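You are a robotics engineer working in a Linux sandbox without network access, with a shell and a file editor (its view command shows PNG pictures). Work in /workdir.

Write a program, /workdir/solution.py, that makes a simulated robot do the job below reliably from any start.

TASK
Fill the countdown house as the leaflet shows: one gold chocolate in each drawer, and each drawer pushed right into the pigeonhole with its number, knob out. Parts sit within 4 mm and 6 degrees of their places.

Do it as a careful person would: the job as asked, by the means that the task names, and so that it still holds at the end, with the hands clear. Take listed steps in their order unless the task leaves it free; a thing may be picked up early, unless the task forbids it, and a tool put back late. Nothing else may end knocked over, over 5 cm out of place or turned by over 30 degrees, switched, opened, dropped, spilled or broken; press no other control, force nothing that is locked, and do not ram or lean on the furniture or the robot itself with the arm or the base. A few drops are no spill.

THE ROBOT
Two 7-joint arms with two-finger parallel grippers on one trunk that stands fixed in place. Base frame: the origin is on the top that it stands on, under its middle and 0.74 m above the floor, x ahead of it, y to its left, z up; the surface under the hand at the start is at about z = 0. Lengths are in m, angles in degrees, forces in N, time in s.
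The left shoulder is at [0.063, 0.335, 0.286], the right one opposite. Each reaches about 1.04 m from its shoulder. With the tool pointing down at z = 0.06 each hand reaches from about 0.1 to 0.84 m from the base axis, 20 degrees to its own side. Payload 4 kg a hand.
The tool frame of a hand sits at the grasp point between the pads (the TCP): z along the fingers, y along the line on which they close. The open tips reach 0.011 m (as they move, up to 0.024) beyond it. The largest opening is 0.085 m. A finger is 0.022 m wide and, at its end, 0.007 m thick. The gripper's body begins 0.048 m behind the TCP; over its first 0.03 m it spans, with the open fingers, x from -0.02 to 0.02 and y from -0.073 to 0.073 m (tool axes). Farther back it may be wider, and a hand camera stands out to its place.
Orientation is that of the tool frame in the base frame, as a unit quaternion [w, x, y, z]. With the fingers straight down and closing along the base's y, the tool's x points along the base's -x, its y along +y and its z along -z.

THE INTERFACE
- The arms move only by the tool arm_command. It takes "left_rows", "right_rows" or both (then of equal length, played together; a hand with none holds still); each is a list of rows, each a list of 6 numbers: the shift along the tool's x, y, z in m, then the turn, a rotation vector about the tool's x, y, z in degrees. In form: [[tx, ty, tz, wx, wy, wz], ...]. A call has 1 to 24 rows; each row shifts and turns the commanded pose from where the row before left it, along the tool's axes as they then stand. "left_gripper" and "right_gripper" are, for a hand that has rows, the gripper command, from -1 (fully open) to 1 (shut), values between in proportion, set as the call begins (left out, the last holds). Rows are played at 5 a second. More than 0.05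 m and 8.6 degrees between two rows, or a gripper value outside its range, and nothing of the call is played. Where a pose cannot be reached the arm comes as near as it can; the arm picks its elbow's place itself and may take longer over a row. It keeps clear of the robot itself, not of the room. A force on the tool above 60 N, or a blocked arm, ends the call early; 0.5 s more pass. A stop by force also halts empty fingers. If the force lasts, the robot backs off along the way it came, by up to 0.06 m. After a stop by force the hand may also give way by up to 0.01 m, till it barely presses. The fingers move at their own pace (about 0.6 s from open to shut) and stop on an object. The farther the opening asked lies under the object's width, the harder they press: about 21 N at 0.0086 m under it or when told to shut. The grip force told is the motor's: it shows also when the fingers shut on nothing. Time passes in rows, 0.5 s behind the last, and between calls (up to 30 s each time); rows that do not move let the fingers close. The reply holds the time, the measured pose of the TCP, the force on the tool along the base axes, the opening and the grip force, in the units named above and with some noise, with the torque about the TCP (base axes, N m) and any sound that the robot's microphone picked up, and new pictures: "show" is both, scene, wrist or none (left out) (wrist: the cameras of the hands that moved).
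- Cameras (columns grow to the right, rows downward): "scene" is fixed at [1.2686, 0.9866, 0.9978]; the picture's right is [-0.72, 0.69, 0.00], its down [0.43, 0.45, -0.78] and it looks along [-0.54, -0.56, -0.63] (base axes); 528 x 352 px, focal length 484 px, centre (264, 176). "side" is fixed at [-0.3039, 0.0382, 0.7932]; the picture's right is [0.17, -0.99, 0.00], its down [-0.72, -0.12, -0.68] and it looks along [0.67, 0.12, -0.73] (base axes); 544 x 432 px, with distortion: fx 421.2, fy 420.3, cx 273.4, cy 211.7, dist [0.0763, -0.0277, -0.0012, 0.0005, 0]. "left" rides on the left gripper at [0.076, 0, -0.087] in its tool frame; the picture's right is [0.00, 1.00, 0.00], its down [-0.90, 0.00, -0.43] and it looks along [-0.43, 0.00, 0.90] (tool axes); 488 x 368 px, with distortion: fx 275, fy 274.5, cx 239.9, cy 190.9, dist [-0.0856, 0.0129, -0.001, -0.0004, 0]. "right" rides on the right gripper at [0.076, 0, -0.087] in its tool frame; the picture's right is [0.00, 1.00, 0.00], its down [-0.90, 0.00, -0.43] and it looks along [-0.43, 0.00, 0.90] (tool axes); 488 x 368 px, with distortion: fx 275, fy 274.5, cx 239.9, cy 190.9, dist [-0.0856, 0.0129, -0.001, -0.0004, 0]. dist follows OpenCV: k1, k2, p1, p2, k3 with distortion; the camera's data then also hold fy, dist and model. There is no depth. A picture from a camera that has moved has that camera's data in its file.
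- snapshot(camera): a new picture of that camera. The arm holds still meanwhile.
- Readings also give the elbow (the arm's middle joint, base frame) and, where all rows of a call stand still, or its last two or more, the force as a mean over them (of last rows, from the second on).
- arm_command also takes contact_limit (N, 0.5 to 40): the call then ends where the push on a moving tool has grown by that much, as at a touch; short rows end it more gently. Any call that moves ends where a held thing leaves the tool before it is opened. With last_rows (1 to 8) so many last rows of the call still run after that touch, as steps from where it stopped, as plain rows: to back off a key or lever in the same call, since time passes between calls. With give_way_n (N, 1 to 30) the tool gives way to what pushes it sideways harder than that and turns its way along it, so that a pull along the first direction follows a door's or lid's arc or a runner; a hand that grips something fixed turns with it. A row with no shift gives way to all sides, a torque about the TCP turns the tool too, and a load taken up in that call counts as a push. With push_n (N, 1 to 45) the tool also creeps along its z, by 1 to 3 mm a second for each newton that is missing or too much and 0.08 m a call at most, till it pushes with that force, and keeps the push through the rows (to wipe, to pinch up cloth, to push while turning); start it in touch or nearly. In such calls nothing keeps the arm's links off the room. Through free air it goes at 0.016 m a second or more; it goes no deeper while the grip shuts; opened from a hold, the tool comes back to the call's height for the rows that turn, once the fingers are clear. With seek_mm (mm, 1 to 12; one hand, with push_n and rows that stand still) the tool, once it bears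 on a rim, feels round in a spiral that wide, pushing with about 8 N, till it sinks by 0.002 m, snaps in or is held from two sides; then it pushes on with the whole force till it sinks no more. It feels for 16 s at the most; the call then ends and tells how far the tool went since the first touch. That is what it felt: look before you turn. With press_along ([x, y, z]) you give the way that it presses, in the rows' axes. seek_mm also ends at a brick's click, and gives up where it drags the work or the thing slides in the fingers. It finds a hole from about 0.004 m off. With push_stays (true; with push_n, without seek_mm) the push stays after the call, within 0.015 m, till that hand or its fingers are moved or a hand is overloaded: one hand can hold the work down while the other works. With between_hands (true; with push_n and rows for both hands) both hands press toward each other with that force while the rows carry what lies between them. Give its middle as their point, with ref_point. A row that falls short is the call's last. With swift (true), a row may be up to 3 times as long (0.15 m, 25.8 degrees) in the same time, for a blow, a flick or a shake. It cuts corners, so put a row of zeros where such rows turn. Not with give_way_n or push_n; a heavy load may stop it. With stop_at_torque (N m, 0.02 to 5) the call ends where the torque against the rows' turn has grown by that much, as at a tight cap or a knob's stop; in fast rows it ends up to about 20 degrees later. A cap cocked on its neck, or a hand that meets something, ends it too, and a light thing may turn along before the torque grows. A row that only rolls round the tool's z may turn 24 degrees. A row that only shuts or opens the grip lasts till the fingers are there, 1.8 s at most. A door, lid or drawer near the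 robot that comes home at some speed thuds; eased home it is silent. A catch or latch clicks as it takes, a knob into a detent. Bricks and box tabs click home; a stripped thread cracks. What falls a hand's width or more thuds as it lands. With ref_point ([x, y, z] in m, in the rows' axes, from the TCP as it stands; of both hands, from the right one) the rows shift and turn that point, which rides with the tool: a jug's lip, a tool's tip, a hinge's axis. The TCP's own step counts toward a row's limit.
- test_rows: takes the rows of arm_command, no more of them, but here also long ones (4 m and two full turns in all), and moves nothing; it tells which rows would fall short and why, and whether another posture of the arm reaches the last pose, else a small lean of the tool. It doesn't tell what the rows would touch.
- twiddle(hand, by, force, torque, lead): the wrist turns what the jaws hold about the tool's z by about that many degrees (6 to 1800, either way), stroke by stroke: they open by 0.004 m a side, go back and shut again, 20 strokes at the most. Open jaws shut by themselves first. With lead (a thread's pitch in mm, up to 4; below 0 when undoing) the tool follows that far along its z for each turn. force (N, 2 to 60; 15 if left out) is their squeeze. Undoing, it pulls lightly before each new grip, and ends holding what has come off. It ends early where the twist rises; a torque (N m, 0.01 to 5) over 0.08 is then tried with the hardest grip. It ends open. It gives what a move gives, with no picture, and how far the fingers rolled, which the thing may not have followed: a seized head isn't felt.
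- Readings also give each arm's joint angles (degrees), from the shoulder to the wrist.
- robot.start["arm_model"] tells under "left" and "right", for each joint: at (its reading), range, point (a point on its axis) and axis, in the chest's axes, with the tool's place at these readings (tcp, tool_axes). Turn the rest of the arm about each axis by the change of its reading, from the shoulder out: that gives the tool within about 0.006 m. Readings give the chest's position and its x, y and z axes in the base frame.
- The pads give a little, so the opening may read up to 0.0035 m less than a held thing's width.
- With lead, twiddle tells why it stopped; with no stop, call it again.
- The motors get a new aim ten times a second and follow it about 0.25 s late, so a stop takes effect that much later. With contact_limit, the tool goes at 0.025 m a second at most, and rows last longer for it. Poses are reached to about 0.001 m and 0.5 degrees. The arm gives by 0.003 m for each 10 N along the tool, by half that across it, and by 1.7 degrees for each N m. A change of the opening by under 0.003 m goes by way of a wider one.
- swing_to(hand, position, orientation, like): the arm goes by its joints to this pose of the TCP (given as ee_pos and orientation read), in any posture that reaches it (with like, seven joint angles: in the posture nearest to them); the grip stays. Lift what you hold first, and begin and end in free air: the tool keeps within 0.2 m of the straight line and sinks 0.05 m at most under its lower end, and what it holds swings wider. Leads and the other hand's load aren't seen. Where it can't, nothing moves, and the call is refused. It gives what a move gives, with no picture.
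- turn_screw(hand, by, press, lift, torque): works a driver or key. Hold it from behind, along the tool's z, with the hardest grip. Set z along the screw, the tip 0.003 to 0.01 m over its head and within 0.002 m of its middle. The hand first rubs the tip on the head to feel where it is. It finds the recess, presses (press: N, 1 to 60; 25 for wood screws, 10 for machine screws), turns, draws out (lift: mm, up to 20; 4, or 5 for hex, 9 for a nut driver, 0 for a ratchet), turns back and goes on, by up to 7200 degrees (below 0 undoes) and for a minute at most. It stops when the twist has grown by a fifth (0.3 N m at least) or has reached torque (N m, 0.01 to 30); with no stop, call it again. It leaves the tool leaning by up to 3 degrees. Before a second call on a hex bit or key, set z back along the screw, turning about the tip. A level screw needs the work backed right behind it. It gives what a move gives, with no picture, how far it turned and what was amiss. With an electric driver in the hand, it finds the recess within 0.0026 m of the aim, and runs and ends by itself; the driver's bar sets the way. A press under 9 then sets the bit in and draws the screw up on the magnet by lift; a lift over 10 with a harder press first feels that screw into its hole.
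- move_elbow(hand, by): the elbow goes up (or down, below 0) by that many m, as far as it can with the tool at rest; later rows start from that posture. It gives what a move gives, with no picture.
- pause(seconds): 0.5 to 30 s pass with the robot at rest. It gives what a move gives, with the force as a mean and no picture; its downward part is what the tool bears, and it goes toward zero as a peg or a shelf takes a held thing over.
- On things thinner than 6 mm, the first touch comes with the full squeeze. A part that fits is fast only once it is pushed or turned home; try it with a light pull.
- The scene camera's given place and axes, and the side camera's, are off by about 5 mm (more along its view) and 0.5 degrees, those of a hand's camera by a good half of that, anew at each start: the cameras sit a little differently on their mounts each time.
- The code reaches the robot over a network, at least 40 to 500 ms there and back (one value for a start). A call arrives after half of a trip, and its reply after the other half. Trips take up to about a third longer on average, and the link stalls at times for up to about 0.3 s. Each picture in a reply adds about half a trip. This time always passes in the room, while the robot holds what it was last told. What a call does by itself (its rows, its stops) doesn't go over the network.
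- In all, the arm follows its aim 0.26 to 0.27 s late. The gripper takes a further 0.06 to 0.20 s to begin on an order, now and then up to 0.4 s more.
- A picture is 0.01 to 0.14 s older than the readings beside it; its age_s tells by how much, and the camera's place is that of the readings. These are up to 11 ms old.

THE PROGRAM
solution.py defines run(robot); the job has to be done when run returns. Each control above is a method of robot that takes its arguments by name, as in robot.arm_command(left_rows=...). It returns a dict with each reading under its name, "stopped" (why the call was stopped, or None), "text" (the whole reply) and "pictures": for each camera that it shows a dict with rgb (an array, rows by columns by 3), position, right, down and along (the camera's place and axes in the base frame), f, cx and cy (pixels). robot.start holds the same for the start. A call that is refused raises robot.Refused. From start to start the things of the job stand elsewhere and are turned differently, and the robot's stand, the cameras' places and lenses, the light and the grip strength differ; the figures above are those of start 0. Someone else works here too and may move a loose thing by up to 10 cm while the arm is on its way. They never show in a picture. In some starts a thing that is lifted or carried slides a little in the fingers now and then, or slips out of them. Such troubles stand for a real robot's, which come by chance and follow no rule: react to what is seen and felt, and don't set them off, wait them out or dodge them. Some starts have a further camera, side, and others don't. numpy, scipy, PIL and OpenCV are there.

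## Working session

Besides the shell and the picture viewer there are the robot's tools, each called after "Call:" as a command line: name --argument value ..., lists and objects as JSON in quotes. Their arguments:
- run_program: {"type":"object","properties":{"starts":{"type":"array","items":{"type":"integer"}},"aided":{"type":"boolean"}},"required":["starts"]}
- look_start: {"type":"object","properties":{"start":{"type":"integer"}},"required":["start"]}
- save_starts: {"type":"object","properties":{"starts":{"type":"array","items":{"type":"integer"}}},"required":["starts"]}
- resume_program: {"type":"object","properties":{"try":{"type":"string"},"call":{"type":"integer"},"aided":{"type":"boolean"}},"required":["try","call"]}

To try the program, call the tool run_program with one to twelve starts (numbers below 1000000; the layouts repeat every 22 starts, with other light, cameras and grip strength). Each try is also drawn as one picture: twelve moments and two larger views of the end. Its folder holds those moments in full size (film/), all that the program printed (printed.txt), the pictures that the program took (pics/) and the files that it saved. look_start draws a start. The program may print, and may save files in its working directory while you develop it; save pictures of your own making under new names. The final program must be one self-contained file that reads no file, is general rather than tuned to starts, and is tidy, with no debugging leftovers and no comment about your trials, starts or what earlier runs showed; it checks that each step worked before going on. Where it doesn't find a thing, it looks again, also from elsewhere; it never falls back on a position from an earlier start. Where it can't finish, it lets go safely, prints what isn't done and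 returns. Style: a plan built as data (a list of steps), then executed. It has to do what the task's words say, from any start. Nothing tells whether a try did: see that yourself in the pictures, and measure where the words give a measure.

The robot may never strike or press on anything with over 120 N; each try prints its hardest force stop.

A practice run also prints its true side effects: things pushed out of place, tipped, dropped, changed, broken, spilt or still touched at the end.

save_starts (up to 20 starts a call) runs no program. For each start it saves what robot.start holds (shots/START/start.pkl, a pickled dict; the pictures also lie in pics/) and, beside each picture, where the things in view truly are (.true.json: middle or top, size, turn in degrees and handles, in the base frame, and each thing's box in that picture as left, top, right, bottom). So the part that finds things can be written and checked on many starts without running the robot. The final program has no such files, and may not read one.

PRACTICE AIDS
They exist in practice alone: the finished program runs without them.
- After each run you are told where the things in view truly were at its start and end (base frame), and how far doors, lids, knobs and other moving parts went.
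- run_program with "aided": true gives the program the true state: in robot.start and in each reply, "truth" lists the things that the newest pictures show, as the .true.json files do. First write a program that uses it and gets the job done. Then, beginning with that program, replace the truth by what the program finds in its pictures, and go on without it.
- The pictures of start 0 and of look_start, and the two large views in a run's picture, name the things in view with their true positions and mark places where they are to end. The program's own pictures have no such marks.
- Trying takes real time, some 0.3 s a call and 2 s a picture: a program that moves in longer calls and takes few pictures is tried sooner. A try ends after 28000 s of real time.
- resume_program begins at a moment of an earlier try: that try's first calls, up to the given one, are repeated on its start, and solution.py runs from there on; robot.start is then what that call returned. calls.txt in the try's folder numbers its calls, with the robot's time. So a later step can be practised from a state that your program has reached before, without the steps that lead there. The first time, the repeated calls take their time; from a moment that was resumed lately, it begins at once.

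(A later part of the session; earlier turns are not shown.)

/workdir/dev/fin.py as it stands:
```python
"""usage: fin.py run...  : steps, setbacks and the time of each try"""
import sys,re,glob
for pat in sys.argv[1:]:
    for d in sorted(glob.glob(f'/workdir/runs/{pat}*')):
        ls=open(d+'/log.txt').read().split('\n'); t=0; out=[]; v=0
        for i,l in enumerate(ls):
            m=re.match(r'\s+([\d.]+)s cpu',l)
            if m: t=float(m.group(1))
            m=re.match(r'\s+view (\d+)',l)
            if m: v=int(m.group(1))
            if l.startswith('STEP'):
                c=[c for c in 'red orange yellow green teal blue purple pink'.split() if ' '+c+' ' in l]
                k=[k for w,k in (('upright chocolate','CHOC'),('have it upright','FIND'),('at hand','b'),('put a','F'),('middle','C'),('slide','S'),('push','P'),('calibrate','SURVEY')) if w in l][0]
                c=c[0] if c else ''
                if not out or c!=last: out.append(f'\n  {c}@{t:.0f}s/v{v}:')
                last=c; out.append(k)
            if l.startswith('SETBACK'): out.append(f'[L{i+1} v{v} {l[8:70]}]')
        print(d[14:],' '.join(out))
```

Call:
run_program --starts '[12,14,15,17,18,20]' --aided true

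```text
start 12: the program ran to its end; ended at 2460 s after 641 calls; force stops 0; side effects: none; picture: runs/022_start12/film.png
truly, at the start (base frame, m): countdown house middle [0.228, -0.125, 0.109], turned 149.0 degrees; red little drawer middle [0.599, -0.309, 0.021], turned 140.0 degrees; gold chocolate middle [0.343, 0.104, 0.015], turned 126.0 degrees; orange little drawer middle [0.605, -0.154, 0.021], turned 107.0 degrees; gold chocolate middle [0.311, 0.148, 0.015], turned 166.0 degrees; yellow little drawer middle [0.49, -0.181, 0.021], turned 135.0 degrees; gold chocolate middle [0.279, 0.191, 0.015], turned -154.0 degrees; green little drawer middle [0.751, -0.278, 0.021], turned 140.0 degrees; gold chocolate middle [0.247, 0.235, 0.015], turned -114.0 degrees; teal little drawer middle [0.443, -0.028, 0.021], turned 132.0 degrees; gold chocolate middle [0.298, 0.071, 0.015], turned -74.0 degrees; blue little drawer middle [0.548, -0.253, 0.021], turned 131.0 degrees; gold chocolate middle [0.266, 0.114, 0.015], turned -34.0 degrees; purple little drawer middle [0.69, -0.223, 0.021], turned 150.0 degrees; gold chocolate middle [0.234, 0.158, 0.015], turned 6.0 degrees; pink little drawer middle [0.677, -0.364, 0.021], turned 140.0 degrees
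truly, at the end (base frame, m): countdown house middle [0.228, -0.125, 0.109], turned 149.0 degrees; red little drawer middle [0.319, -0.144, 0.107], turned 149.0 degrees; gold chocolate middle [0.316, -0.153, 0.101], turned 54.0 degrees; orange little drawer middle [0.425, 0.05, 0.021], turned 114.0 degrees; gold chocolate middle [0.413, 0.054, 0.015], turned 67.0 degrees; yellow little drawer middle [0.219, -0.084, 0.107], turned 149.0 degrees; gold chocolate middle [0.166, -0.062, 0.051], turned -117.0 degrees; green little drawer middle [0.17, -0.054, 0.107], turned 149.0 degrees; gold chocolate middle [0.214, -0.091, 0.051], turned -114.0 degrees; teal little drawer middle [0.32, -0.144, 0.057], turned 148.0 degrees; gold chocolate middle [0.312, -0.152, 0.051], turned -56.0 degrees; blue little drawer middle [0.269, -0.113, 0.057], turned 149.0 degrees; gold chocolate middle [0.263, -0.12, 0.051], turned -36.0 degrees; purple little drawer middle [0.219, -0.084, 0.057], turned 149.0 degrees; gold chocolate middle [0.166, -0.062, 0.101], turned 7.0 degrees; pink little drawer middle [0.169, -0.054, 0.057], turned 149.0 degrees
e drawer can't be fetched
Setback in the step to have the orange drawer at hand: the orange drawer can't be fetched
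Setback in the step to have the orange drawer at hand: the orange drawer can't be fetched
Setback in the step to have the orange drawer at hand: the orange drawer can't be fetched
Setback in the step to have the orange drawer at hand: the orange drawer can't be fetched
Setback in the step to have the orange drawer at hand: the orange drawer can't be fetched
Setback in the step to have the orange drawer at hand: the orange drawer can't be fetched
Setback in the step to have the orange drawer at hand: the orange drawer can't be fetched
Setback in the step to have the orange drawer at hand: the orange drawer can't be fetched
Setback in the step to have the orange drawer at hand: the orange drawer can't be fetched
Setback in the step to have the orange drawer at hand: the orange drawer can't be fetched
Setback in the step to have the orange drawer at hand: the orange drawer can't be fetched
Setback in the step to have the orange drawer at hand: the orange drawer can't be fetched
Setback in the step to have the orange drawer at hand: the orange drawer can't be fetched
Setback in the step to have the orange drawer at hand: the orange drawer can't be fetched
Setback in the step to have the orange drawer at hand: the orange drawer can't be fetched
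Setback in the step to have the orange drawer at hand: the orange drawer can't be fetched
Setback in the step to have the orange drawer at hand: the orange drawer can't be fetched
Setback in the step to have the orange drawer at hand: the orange drawer can't be fetched
Setback in the step to have the orange drawer at hand: the orange drawer can't be fetched
Setback in the step to have the teal drawer at hand: forced drop
Setback in the step to put a chocolate into the teal drawer: forced drop
Setback in the step to put a chocolate into the teal drawer: forced drop
Setback in the step to slide the teal drawer into its pigeonhole: forced drop
Setback in the step to put a chocolate into the blue drawer: forced drop
Setback in the step to have the purple drawer at hand: forced drop
Setback in the step to have the purple drawer at hand: forced drop
Setback in the step to have the purple drawer at hand: forced drop
Not done: have the orange drawer at hand
Not done: have the chocolate in the middle of the orange drawer
Not done: slide the orange drawer into its pigeonhole
Not done: push the orange drawer right in

start 14: the program ran to its end; ended at 2075 s after 671 calls; force stops 0; side effects: none; picture: runs/022_start14/film.png
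truly, at the start (base frame, m): countdown house middle [0.251, -0.123, 0.109], turned 124.0 degrees; red little drawer middle [0.599, -0.31, 0.021], turned 138.0 degrees; gold chocolate middle [0.284, 0.137, 0.015], turned 138.0 degrees; orange little drawer middle [0.614, -0.159, 0.021], turned 148.0 degrees; gold chocolate middle [0.244, 0.174, 0.015], turned 178.0 degrees; yellow little drawer middle [0.469, -0.042, 0.021], turned 165.0 degrees; gold chocolate middle [0.204, 0.21, 0.015], turned -142.0 degrees; green little drawer middle [0.742, -0.261, 0.021], turned 140.0 degrees; gold chocolate middle [0.164, 0.246, 0.015], turned -102.0 degrees; teal little drawer middle [0.585, -0.077, 0.021], turned 134.0 degrees; gold chocolate middle [0.247, 0.096, 0.015], turned -62.0 degrees; blue little drawer middle [0.475, -0.283, 0.021], turned 154.0 degrees; gold chocolate middle [0.207, 0.132, 0.015], turned -22.0 degrees; purple little drawer middle [0.664, -0.232, 0.021], turned 133.0 degrees; gold chocolate middle [0.167, 0.168, 0.015], turned 18.0 degrees; pink little drawer middle [0.688, -0.37, 0.021], turned 169.0 degrees
truly, at the end (base frame, m): countdown house middle [0.251, -0.123, 0.109], turned 124.0 degrees; red little drawer middle [0.325, -0.179, 0.107], turned 124.0 degrees; gold chocolate middle [0.284, -0.139, 0.102], turned 122.0 degrees; orange little drawer middle [0.293, -0.13, 0.107], turned 124.0 degrees; gold chocolate middle [0.317, -0.182, 0.051], turned 169.0 degrees; yellow little drawer middle [0.261, -0.083, 0.107], turned 124.0 degrees; gold chocolate middle [0.285, -0.135, 0.051], turned -138.0 degrees; green little drawer middle [0.678, -0.222, 0.063], turned 140.0 degrees; gold chocolate middle [0.164, 0.246, 0.015], turned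 -102.0 degrees; teal little drawer middle [0.325, -0.178, 0.057], turned 124.0 degrees; gold chocolate middle [0.318, -0.185, 0.101], turned -100.0 degrees; blue little drawer middle [0.292, -0.13, 0.057], turned 124.0 degrees; gold chocolate middle [0.253, -0.088, 0.101], turned 13.0 degrees; purple little drawer middle [0.664, -0.232, 0.021], turned 133.0 degrees; gold chocolate middle [0.22, -0.039, 0.051], turned 25.0 degrees; pink little drawer middle [0.229, -0.034, 0.057], turned 124.0 degrees
 the purple drawer can't be fetched
Setback in the step to have the purple drawer at hand: the purple drawer can't be fetched
Setback in the step to have the purple drawer at hand: the purple drawer can't be fetched
Setback in the step to have the purple drawer at hand: the purple drawer can't be fetched
Setback in the step to have the purple drawer at hand: the purple drawer can't be fetched
Setback in the step to have the purple drawer at hand: the purple drawer can't be fetched
Setback in the step to have the purple drawer at hand: the purple drawer can't be fetched
Setback in the step to have the pink drawer at hand: forced drop
Setback in the step to find the purple drawer and have it upright: purple can't be found
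Setback in the step to find the purple drawer and have it upright: purple has been lost from sight
Setback in the step to find the purple drawer and have it upright: purple has been lost from sight
Setback in the step to find the purple drawer and have it upright: no hand can set purple upright
Setback in the step to find the purple drawer and have it upright: no hand can set purple upright
Setback in the step to find the purple drawer and have it upright: no hand can set purple upright
Setback in the step to find the purple drawer and have it upright: no hand can set purple upright
Setback in the step to find the purple drawer and have it upright: no hand can set purple upright
Setback in the step to put a chocolate into the pink drawer: forced drop
Setback in the step to put a chocolate into the pink drawer: forced drop
Setback in the step to slide the pink drawer into its pigeonhole: forced drop
Setback in the step to find the pink drawer and have it upright: no hand can set pink upright
Setback in the step to have the pink drawer at hand: the pink drawer's contents aren't as they were
Not done: have the chocolate in the middle of the orange drawer
Not done: find the green drawer and have it upright
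Not done: have the green drawer at hand
Not done: put a chocolate into the green drawer
Not done: have the chocolate in the middle of the green drawer
Not done: slide the green drawer into its pigeonhole
Not done: push the green drawer right in
Not done: find the purple drawer and have it upright
Not done: have the purple drawer at hand
Not done: put a chocolate into the purple drawer
Not done: have the chocolate in the middle of the purple drawer
Not done: slide the purple drawer into its pigeonhole
Not done: push the purple drawer right in

start 15: the program ran to its end; ended at 2128 s after 590 calls; force stops 0; side effects: cd sweet2 on the floor; picture: runs/022_start15/film.png
truly, at the start (base frame, m): countdown house middle [0.212, -0.129, 0.109], turned 152.0 degrees; red little drawer middle [0.591, -0.312, 0.021], turned 127.0 degrees; gold chocolate middle [0.321, 0.062, 0.015], turned 127.0 degrees; orange little drawer middle [0.63, -0.142, 0.021], turned 123.0 degrees; gold chocolate middle [0.289, 0.105, 0.015], turned 167.0 degrees; yellow little drawer middle [0.459, -0.164, 0.021], turned 111.0 degrees; gold chocolate middle [0.257, 0.148, 0.015], turned -153.0 degrees; green little drawer middle [0.717, -0.409, 0.021], turned 123.0 degrees; gold chocolate middle [0.224, 0.192, 0.015], turned -113.0 degrees; teal little drawer middle [0.489, -0.005, 0.021], turned 109.0 degrees; gold chocolate middle [0.276, 0.028, 0.015], turned -73.0 degrees; blue little drawer middle [0.496, -0.262, 0.021], turned 111.0 degrees; gold chocolate middle [0.244, 0.072, 0.015], turned -33.0 degrees; purple little drawer middle [0.679, -0.232, 0.021], turned 150.0 degrees; gold chocolate middle [0.212, 0.115, 0.015], turned 7.0 degrees; pink little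 drawer middle [0.65, -0.361, 0.021], turned 139.0 degrees
truly, at the end (base frame, m): countdown house middle [0.212, -0.129, 0.109], turned 152.0 degrees; red little drawer middle [0.551, -0.145, 0.025], turned -155.0 degrees; gold chocolate middle [0.247, -0.122, 0.101], turned 123.0 degrees; orange little drawer middle [0.253, -0.115, 0.107], turned 152.0 degrees; gold chocolate middle [0.425, 0.24, -0.729], turned 155.0 degrees; yellow little drawer middle [0.202, -0.088, 0.107], turned 152.0 degrees; gold chocolate middle [0.312, -0.095, 0.015], turned 140.0 degrees; green little drawer middle [0.326, -0.088, 0.021], turned 154.0 degrees; gold chocolate middle [0.144, -0.069, 0.051], turned -111.0 degrees; teal little drawer middle [0.375, -0.103, 0.021], turned 154.0 degrees; gold chocolate middle [0.198, -0.095, 0.101], turned -143.0 degrees; blue little drawer middle [0.252, -0.115, 0.057], turned 152.0 degrees; gold chocolate middle [0.378, -0.105, 0.015], turned -39.0 degrees; purple little drawer middle [0.202, -0.088, 0.057], turned 152.0 degrees; gold chocolate middle [0.195, -0.095, 0.051], turned 6.0 degrees; pink little drawer middle [0.15, -0.061, 0.057], turned 152.0 degrees
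Setback in the step to have the teal drawer at hand: the teal drawer can't be fetched
Setback in the step to have the teal drawer at hand: the teal drawer can't be fetched
Setback in the step to have the chocolate in the middle of the green drawer: no hand can reach into the green drawer
Setback in the step to have the chocolate in the middle of the green drawer: no hand can reach into the green drawer
Setback in the step to have the chocolate in the middle of the green drawer: no hand can reach into the green drawer
Setback in the step to have the chocolate in the middle of the green drawer: no hand can reach into the green drawer
Setback in the step to have the chocolate in the middle of the green drawer: no hand can reach into the green drawer
Setback in the step to have the chocolate in the middle of the green drawer: no hand can reach into the green drawer
Setback in the step to have the chocolate in the middle of the green drawer: no hand can reach into the green drawer
Setback in the step to slide the green drawer into its pigeonhole: the green drawer can't be taken to its pigeonhole
Setback in the step to slide the green drawer into its pigeonhole: the green drawer can't be taken to its pigeonhole
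Setback in the step to slide the green drawer into its pigeonhole: the green drawer can't be taken to its pigeonhole
Setback in the step to slide the green drawer into its pigeonhole: the green drawer can't be taken to its pigeonhole
Setback in the step to slide the green drawer into its pigeonhole: the green drawer can't be taken to its pigeonhole
Setback in the step to slide the green drawer into its pigeonhole: the green drawer can't be taken to its pigeonhole
Setback in the step to slide the green drawer into its pigeonhole: the green drawer can't be taken to its pigeonhole
Not done: find the red drawer and have it upright
Not done: find an upright chocolate for the red drawer
Not done: have the red drawer at hand
Not done: put a chocolate into the red drawer
Not done: have the chocolate in the middle of the red drawer
Not done: slide the red drawer into its pigeonhole
Not done: push the red drawer right in
Not done: have the chocolate in the middle of the green drawer
Not done: slide the green drawer into its pigeonhole
Not done: push the green drawer right in
Not done: have the teal drawer at hand
Not done: have the chocolate in the middle of the teal drawer
Not done: slide the teal drawer into its pigeonhole
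Not done: push the teal drawer right in

start 17: the program ran to its end; ended at 1533 s after 605 calls; force stops 0; side effects: none; picture: runs/022_start17/film.png
truly, at the start (base frame, m): countdown house middle [0.265, -0.183, 0.109], turned 139.0 degrees; red little drawer middle [0.596, -0.303, 0.021], turned 147.0 degrees; gold chocolate middle [0.289, 0.103, 0.015], turned 126.0 degrees; orange little drawer middle [0.632, -0.137, 0.021], turned 140.0 degrees; gold chocolate middle [0.257, 0.146, 0.015], turned 166.0 degrees; yellow little drawer middle [0.4, -0.124, 0.021], turned 142.0 degrees; gold chocolate middle [0.225, 0.19, 0.015], turned -154.0 degrees; green little drawer middle [0.736, -0.27, 0.021], turned 157.0 degrees; gold chocolate middle [0.193, 0.234, 0.015], turned -114.0 degrees; teal little drawer middle [0.483, -0.006, 0.021], turned 115.0 degrees; gold chocolate middle [0.244, 0.07, 0.015], turned -74.0 degrees; blue little drawer middle [0.533, -0.23, 0.021], turned 103.0 degrees; gold chocolate middle [0.212, 0.113, 0.015], turned -34.0 degrees; purple little drawer middle [0.679, -0.201, 0.021], turned 125.0 degrees; gold chocolate middle [0.18, 0.157, 0.015], turned 6.0 degrees; pink little drawer middle [0.651, -0.447, 0.021], turned 156.0 degrees
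truly, at the end (base frame, m): countdown house middle [0.265, -0.183, 0.109], turned 139.0 degrees; red little drawer middle [0.351, -0.216, 0.107], turned 139.0 degrees; gold chocolate middle [0.344, -0.223, 0.101], turned 78.0 degrees; orange little drawer middle [0.308, -0.179, 0.107], turned 139.0 degrees; gold chocolate middle [0.257, -0.147, 0.101], turned 166.0 degrees; yellow little drawer middle [0.264, -0.141, 0.107], turned 139.0 degrees; gold chocolate middle [0.346, -0.224, 0.051], turned -155.0 degrees; green little drawer middle [0.22, -0.102, 0.107], turned 139.0 degrees; gold chocolate middle [0.257, -0.146, 0.051], turned -121.0 degrees; teal little drawer middle [0.351, -0.217, 0.057], turned 139.0 degrees; gold chocolate middle [0.3, -0.184, 0.101], turned -70.0 degrees; blue little drawer middle [0.308, -0.179, 0.057], turned 139.0 degrees; gold chocolate middle [0.213, -0.108, 0.101], turned -32.0 degrees; purple little drawer middle [0.264, -0.141, 0.057], turned 139.0 degrees; gold chocolate middle [0.3, -0.184, 0.051], turned 4.0 degrees; pink little drawer middle [0.22, -0.102, 0.057], turned 139.0 degrees
Setback in the step to have the red drawer at hand: forced drop
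Setback in the step to have the red drawer at hand: forced drop
Setback in the step to have the orange drawer at hand: forced drop
Setback in the step to have the teal drawer at hand: forced drop
Setback in the step to put a chocolate into the blue drawer: chocolate 10 has been lost from sight
Setback in the step to put a chocolate into the blue drawer: forced drop
Setback in the step to put a chocolate into the purple drawer: forced drop
Setback in the step to put a chocolate into the purple drawer: forced drop
Setback in the step to put a chocolate into the purple drawer: forced drop
Setback in the step to slide the pink drawer into its pigeonhole: the chocolate has slid in the pink drawer

start 18: the program ran to its end; ended at 3425 s after 540 calls; force stops 0; side effects: none; picture: runs/022_start18/film.png
truly, at the start (base frame, m): countdown house middle [0.268, -0.166, 0.109], turned 133.0 degrees; red little drawer middle [0.582, -0.303, 0.021], turned 127.0 degrees; gold chocolate middle [0.335, 0.052, 0.015], turned 141.0 degrees; orange little drawer middle [0.592, -0.15, 0.021], turned 114.0 degrees; gold chocolate middle [0.293, 0.086, 0.015], turned -179.0 degrees; yellow little drawer middle [0.423, -0.107, 0.021], turned 130.0 degrees; gold chocolate middle [0.251, 0.119, 0.015], turned -139.0 degrees; green little drawer middle [0.768, -0.285, 0.021], turned 93.0 degrees; gold chocolate middle [0.209, 0.153, 0.015], turned -99.0 degrees; teal little drawer middle [0.507, -0.043, 0.021], turned 121.0 degrees; gold chocolate middle [0.3, 0.008, 0.015], turned -59.0 degrees; blue little drawer middle [0.494, -0.248, 0.021], turned 116.0 degrees; gold chocolate middle [0.258, 0.042, 0.015], turned -19.0 degrees; purple little drawer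 middle [0.708, -0.207, 0.021], turned 116.0 degrees; gold chocolate middle [0.216, 0.076, 0.015], turned 21.0 degrees; pink little drawer middle [0.619, -0.385, 0.021], turned 133.0 degrees
truly, at the end (base frame, m): countdown house middle [0.268, -0.166, 0.109], turned 133.0 degrees; red little drawer middle [0.382, -0.169, 0.038], turned 121.0 degrees; gold chocolate middle [0.372, -0.181, 0.014], turned 160.0 degrees; orange little drawer middle [0.31, -0.165, 0.107], turned 133.0 degrees; gold chocolate middle [0.348, 0.049, 0.016], turned -130.0 degrees; yellow little drawer middle [0.418, -0.102, 0.021], turned 126.0 degrees; gold chocolate middle [0.225, -0.086, 0.101], turned -143.0 degrees; green little drawer middle [0.232, -0.081, 0.107], turned 132.0 degrees; gold chocolate middle [0.266, -0.128, 0.051], turned -94.0 degrees; teal little drawer middle [0.506, -0.041, 0.021], turned 120.0 degrees; gold chocolate middle [0.304, -0.172, 0.101], turned -57.0 degrees; blue little drawer middle [0.493, -0.247, 0.021], turned 117.0 degrees; gold chocolate middle [0.41, -0.108, 0.015], turned -9.0 degrees; purple little drawer middle [0.272, -0.124, 0.057], turned 133.0 degrees; gold chocolate middle [0.498, -0.045, 0.015], turned 20.0 degrees; pink little drawer middle [0.418, 0.013, 0.021], turned 133.0 degrees
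ink drawer can't be fetched
Setback in the step to have the pink drawer at hand: the pink drawer can't be fetched
Setback in the step to have the pink drawer at hand: the pink drawer can't be fetched
Setback in the step to have the pink drawer at hand: the pink drawer can't be fetched
Setback in the step to have the pink drawer at hand: the pink drawer can't be fetched
Setback in the step to have the pink drawer at hand: the pink drawer can't be fetched
Setback in the step to have the pink drawer at hand: the pink drawer can't be fetched
Setback in the step to have the pink drawer at hand: the pink drawer can't be fetched
Setback in the step to have the pink drawer at hand: the pink drawer can't be fetched
Setback in the step to have the pink drawer at hand: the pink drawer can't be fetched
Setback in the step to have the pink drawer at hand: the pink drawer can't be fetched
Setback in the step to have the pink drawer at hand: the pink drawer can't be fetched
Setback in the step to have the pink drawer at hand: the pink drawer can't be fetched
Setback in the step to have the pink drawer at hand: the pink drawer can't be fetched
Setback in the step to have the pink drawer at hand: the pink drawer can't be fetched
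Setback in the step to have the pink drawer at hand: the pink drawer can't be fetched
Setback in the step to have the pink drawer at hand: the pink drawer can't be fetched
Setback in the step to have the pink drawer at hand: the pink drawer can't be fetched
Setback in the step to have the pink drawer at hand: the pink drawer can't be fetched
Not done: find the red drawer and have it upright
Not done: have the red drawer at hand
Not done: put a chocolate into the red drawer
Not done: have the chocolate in the middle of the red drawer
Not done: slide the red drawer into its pigeonhole
Not done: push the red drawer right in
Not done: have the yellow drawer at hand
Not done: slide the yellow drawer into its pigeonhole
Not done: push the yellow drawer right in
Not done: have the teal drawer at hand
Not done: slide the teal drawer into its pigeonhole
Not done: push the teal drawer right in
Not done: have the blue drawer at hand
Not done: slide the blue drawer into its pigeonhole
Not done: push the blue drawer right in
Not done: have the pink drawer at hand
Not done: put a chocolate into the pink drawer
Not done: have the chocolate in the middle of the pink drawer
Not done: slide the pink drawer into its pigeonhole
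Not done: push the pink drawer right in

start 20: the program ran to its end; ended at 4738 s after 886 calls; force stops 0; side effects: cd sweet2 on the floor; picture: runs/022_start20/film.png
truly, at the start (base frame, m): countdown house middle [0.254, -0.126, 0.109], turned 148.0 degrees; red little drawer middle [0.526, -0.374, 0.021], turned 166.0 degrees; gold chocolate middle [0.357, 0.098, 0.015], turned 140.0 degrees; orange little drawer middle [0.607, -0.127, 0.021], turned 139.0 degrees; gold chocolate middle [0.316, 0.133, 0.015], turned -180.0 degrees; yellow little drawer middle [0.436, -0.286, 0.021], turned 149.0 degrees; gold chocolate middle [0.274, 0.168, 0.015], turned -140.0 degrees; green little drawer middle [0.773, -0.284, 0.021], turned 120.0 degrees; gold chocolate middle [0.233, 0.202, 0.015], turned -100.0 degrees; teal little drawer middle [0.515, -0.054, 0.021], turned 162.0 degrees; gold chocolate middle [0.321, 0.055, 0.015], turned -60.0 degrees; blue little drawer middle [0.551, -0.205, 0.021], turned 138.0 degrees; gold chocolate middle [0.28, 0.09, 0.015], turned -20.0 degrees; purple little drawer middle [0.606, -0.284, 0.021], turned 146.0 degrees; gold chocolate middle [0.238, 0.125, 0.015], turned 20.0 degrees; pink little drawer middle [0.682, -0.379, 0.021], turned 144.0 degrees
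truly, at the end (base frame, m): countdown house middle [0.253, -0.126, 0.109], turned 148.0 degrees; red little drawer middle [0.375, -0.089, 0.021], turned -171.0 degrees; gold chocolate middle [0.375, -0.09, 0.015], turned -175.0 degrees; orange little drawer middle [0.401, 0.044, 0.023], turned -156.0 degrees; gold chocolate middle [0.469, 0.175, -0.728], turned 101.0 degrees; yellow little drawer middle [0.245, -0.084, 0.107], turned 148.0 degrees; gold chocolate middle [0.547, -0.215, 0.015], turned -139.0 degrees; green little drawer middle [0.197, -0.054, 0.107], turned 148.0 degrees; gold chocolate middle [0.194, -0.065, 0.101], turned -85.0 degrees; teal little drawer middle [0.518, -0.054, 0.021], turned 162.0 degrees; gold chocolate middle [0.416, 0.036, 0.016], turned -39.0 degrees; blue little drawer middle [0.553, -0.208, 0.021], turned 141.0 degrees; gold chocolate middle [0.516, -0.063, 0.015], turned -21.0 degrees; purple little drawer middle [0.125, 0.133, 0.028], turned 144.0 degrees; gold chocolate middle [0.19, -0.06, 0.051], turned 29.0 degrees; pink little drawer middle [0.196, -0.053, 0.057], turned 148.0 degrees
at hand: the blue drawer can't be fetched
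Setback in the step to have the blue drawer at hand: the blue drawer can't be fetched
Setback in the step to have the blue drawer at hand: the blue drawer can't be fetched
Setback in the step to have the blue drawer at hand: the blue drawer can't be fetched
Setback in the step to have the blue drawer at hand: the blue drawer can't be fetched
Setback in the step to have the purple drawer at hand: forced drop
Setback in the step to find the purple drawer and have it upright: purple has been lost from sight
Setback in the step to find the purple drawer and have it upright: purple has been lost from sight
Setback in the step to find the purple drawer and have it upright: purple has been lost from sight
Setback in the step to find the purple drawer and have it upright: purple has been lost from sight
Setback in the step to find the purple drawer and have it upright: purple has been lost from sight
Setback in the step to find the purple drawer and have it upright: purple has been lost from sight
Setback in the step to find the purple drawer and have it upright: purple has been lost from sight
Setback in the step to find the purple drawer and have it upright: purple has been lost from sight
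Setback in the step to slide the pink drawer into its pigeonhole: the pink drawer can't be taken to its pigeonhole
Not done: have the red drawer at hand
Not done: have the chocolate in the middle of the red drawer
Not done: slide the red drawer into its pigeonhole
Not done: push the red drawer right in
Not done: have the orange drawer at hand
Not done: have the chocolate in the middle of the orange drawer
Not done: slide the orange drawer into its pigeonhole
Not done: push the orange drawer right in
Not done: have the chocolate in the middle of the yellow drawer
Not done: have the chocolate in the middle of the green drawer
Not done: have the teal drawer at hand
Not done: slide the teal drawer into its pigeonhole
Not done: push the teal drawer right in
Not done: have the blue drawer at hand
Not done: slide the blue drawer into its pigeonhole
Not done: push the blue drawer right in
Not done: find the purple drawer and have it upright
Not done: find an upright chocolate for the purple drawer
Not done: have the purple drawer at hand
Not done: put a chocolate into the purple drawer
Not done: have the chocolate in the middle of the purple drawer
Not done: slide the purple drawer into its pigeonhole
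Not done: push the purple drawer right in
```

```bash
cd /workdir; ls; wc -l src/*.py; export OMP_NUM_THREADS=1; python dev/fin.py 022 | cut -c1-200 | head -150
```

```text
dev
pics
runs
shots
solution.py
src
start0
   191 src/p1_geometry.py
   219 src/p2_things.py
   436 src/p3_vision.py
   156 src/p4_world.py
   237 src/p5_arms.py
   142 src/p6_station.py
   348 src/p7_plans.py
   413 src/p8_job.py
    59 src/p9_run.py
  2201 totalTraceback (most recent call last):
  File "/workdir/dev/fin.py", line 13, in <module>
    k=[k for w,k in (('upright chocolate','CHOC'),('have it upright','FIND'),('at hand','b'),('put a','F'),('middle','C'),('slide','S'),('push','P'),('calibrate','SURVEY')) if w in l][0]
      ~~~~~~~~~~~~~~~~~~~~~~~~~~~~~~~~~~~~~~~~~~~~~~~~~~~~~~~~~~~~~~~~~~~~~~~~~~~~~~~~~~~~~~~~~~~~~~~~~~~~~~~~~~~~~~~~~~~~~~~~~~~~~~~~~~~~~~~~~~~~~~~~~~~~~~~~~~~~~~~~~~~~~~~~~~~~~~~~~^^^
IndexError: list index out of range
```

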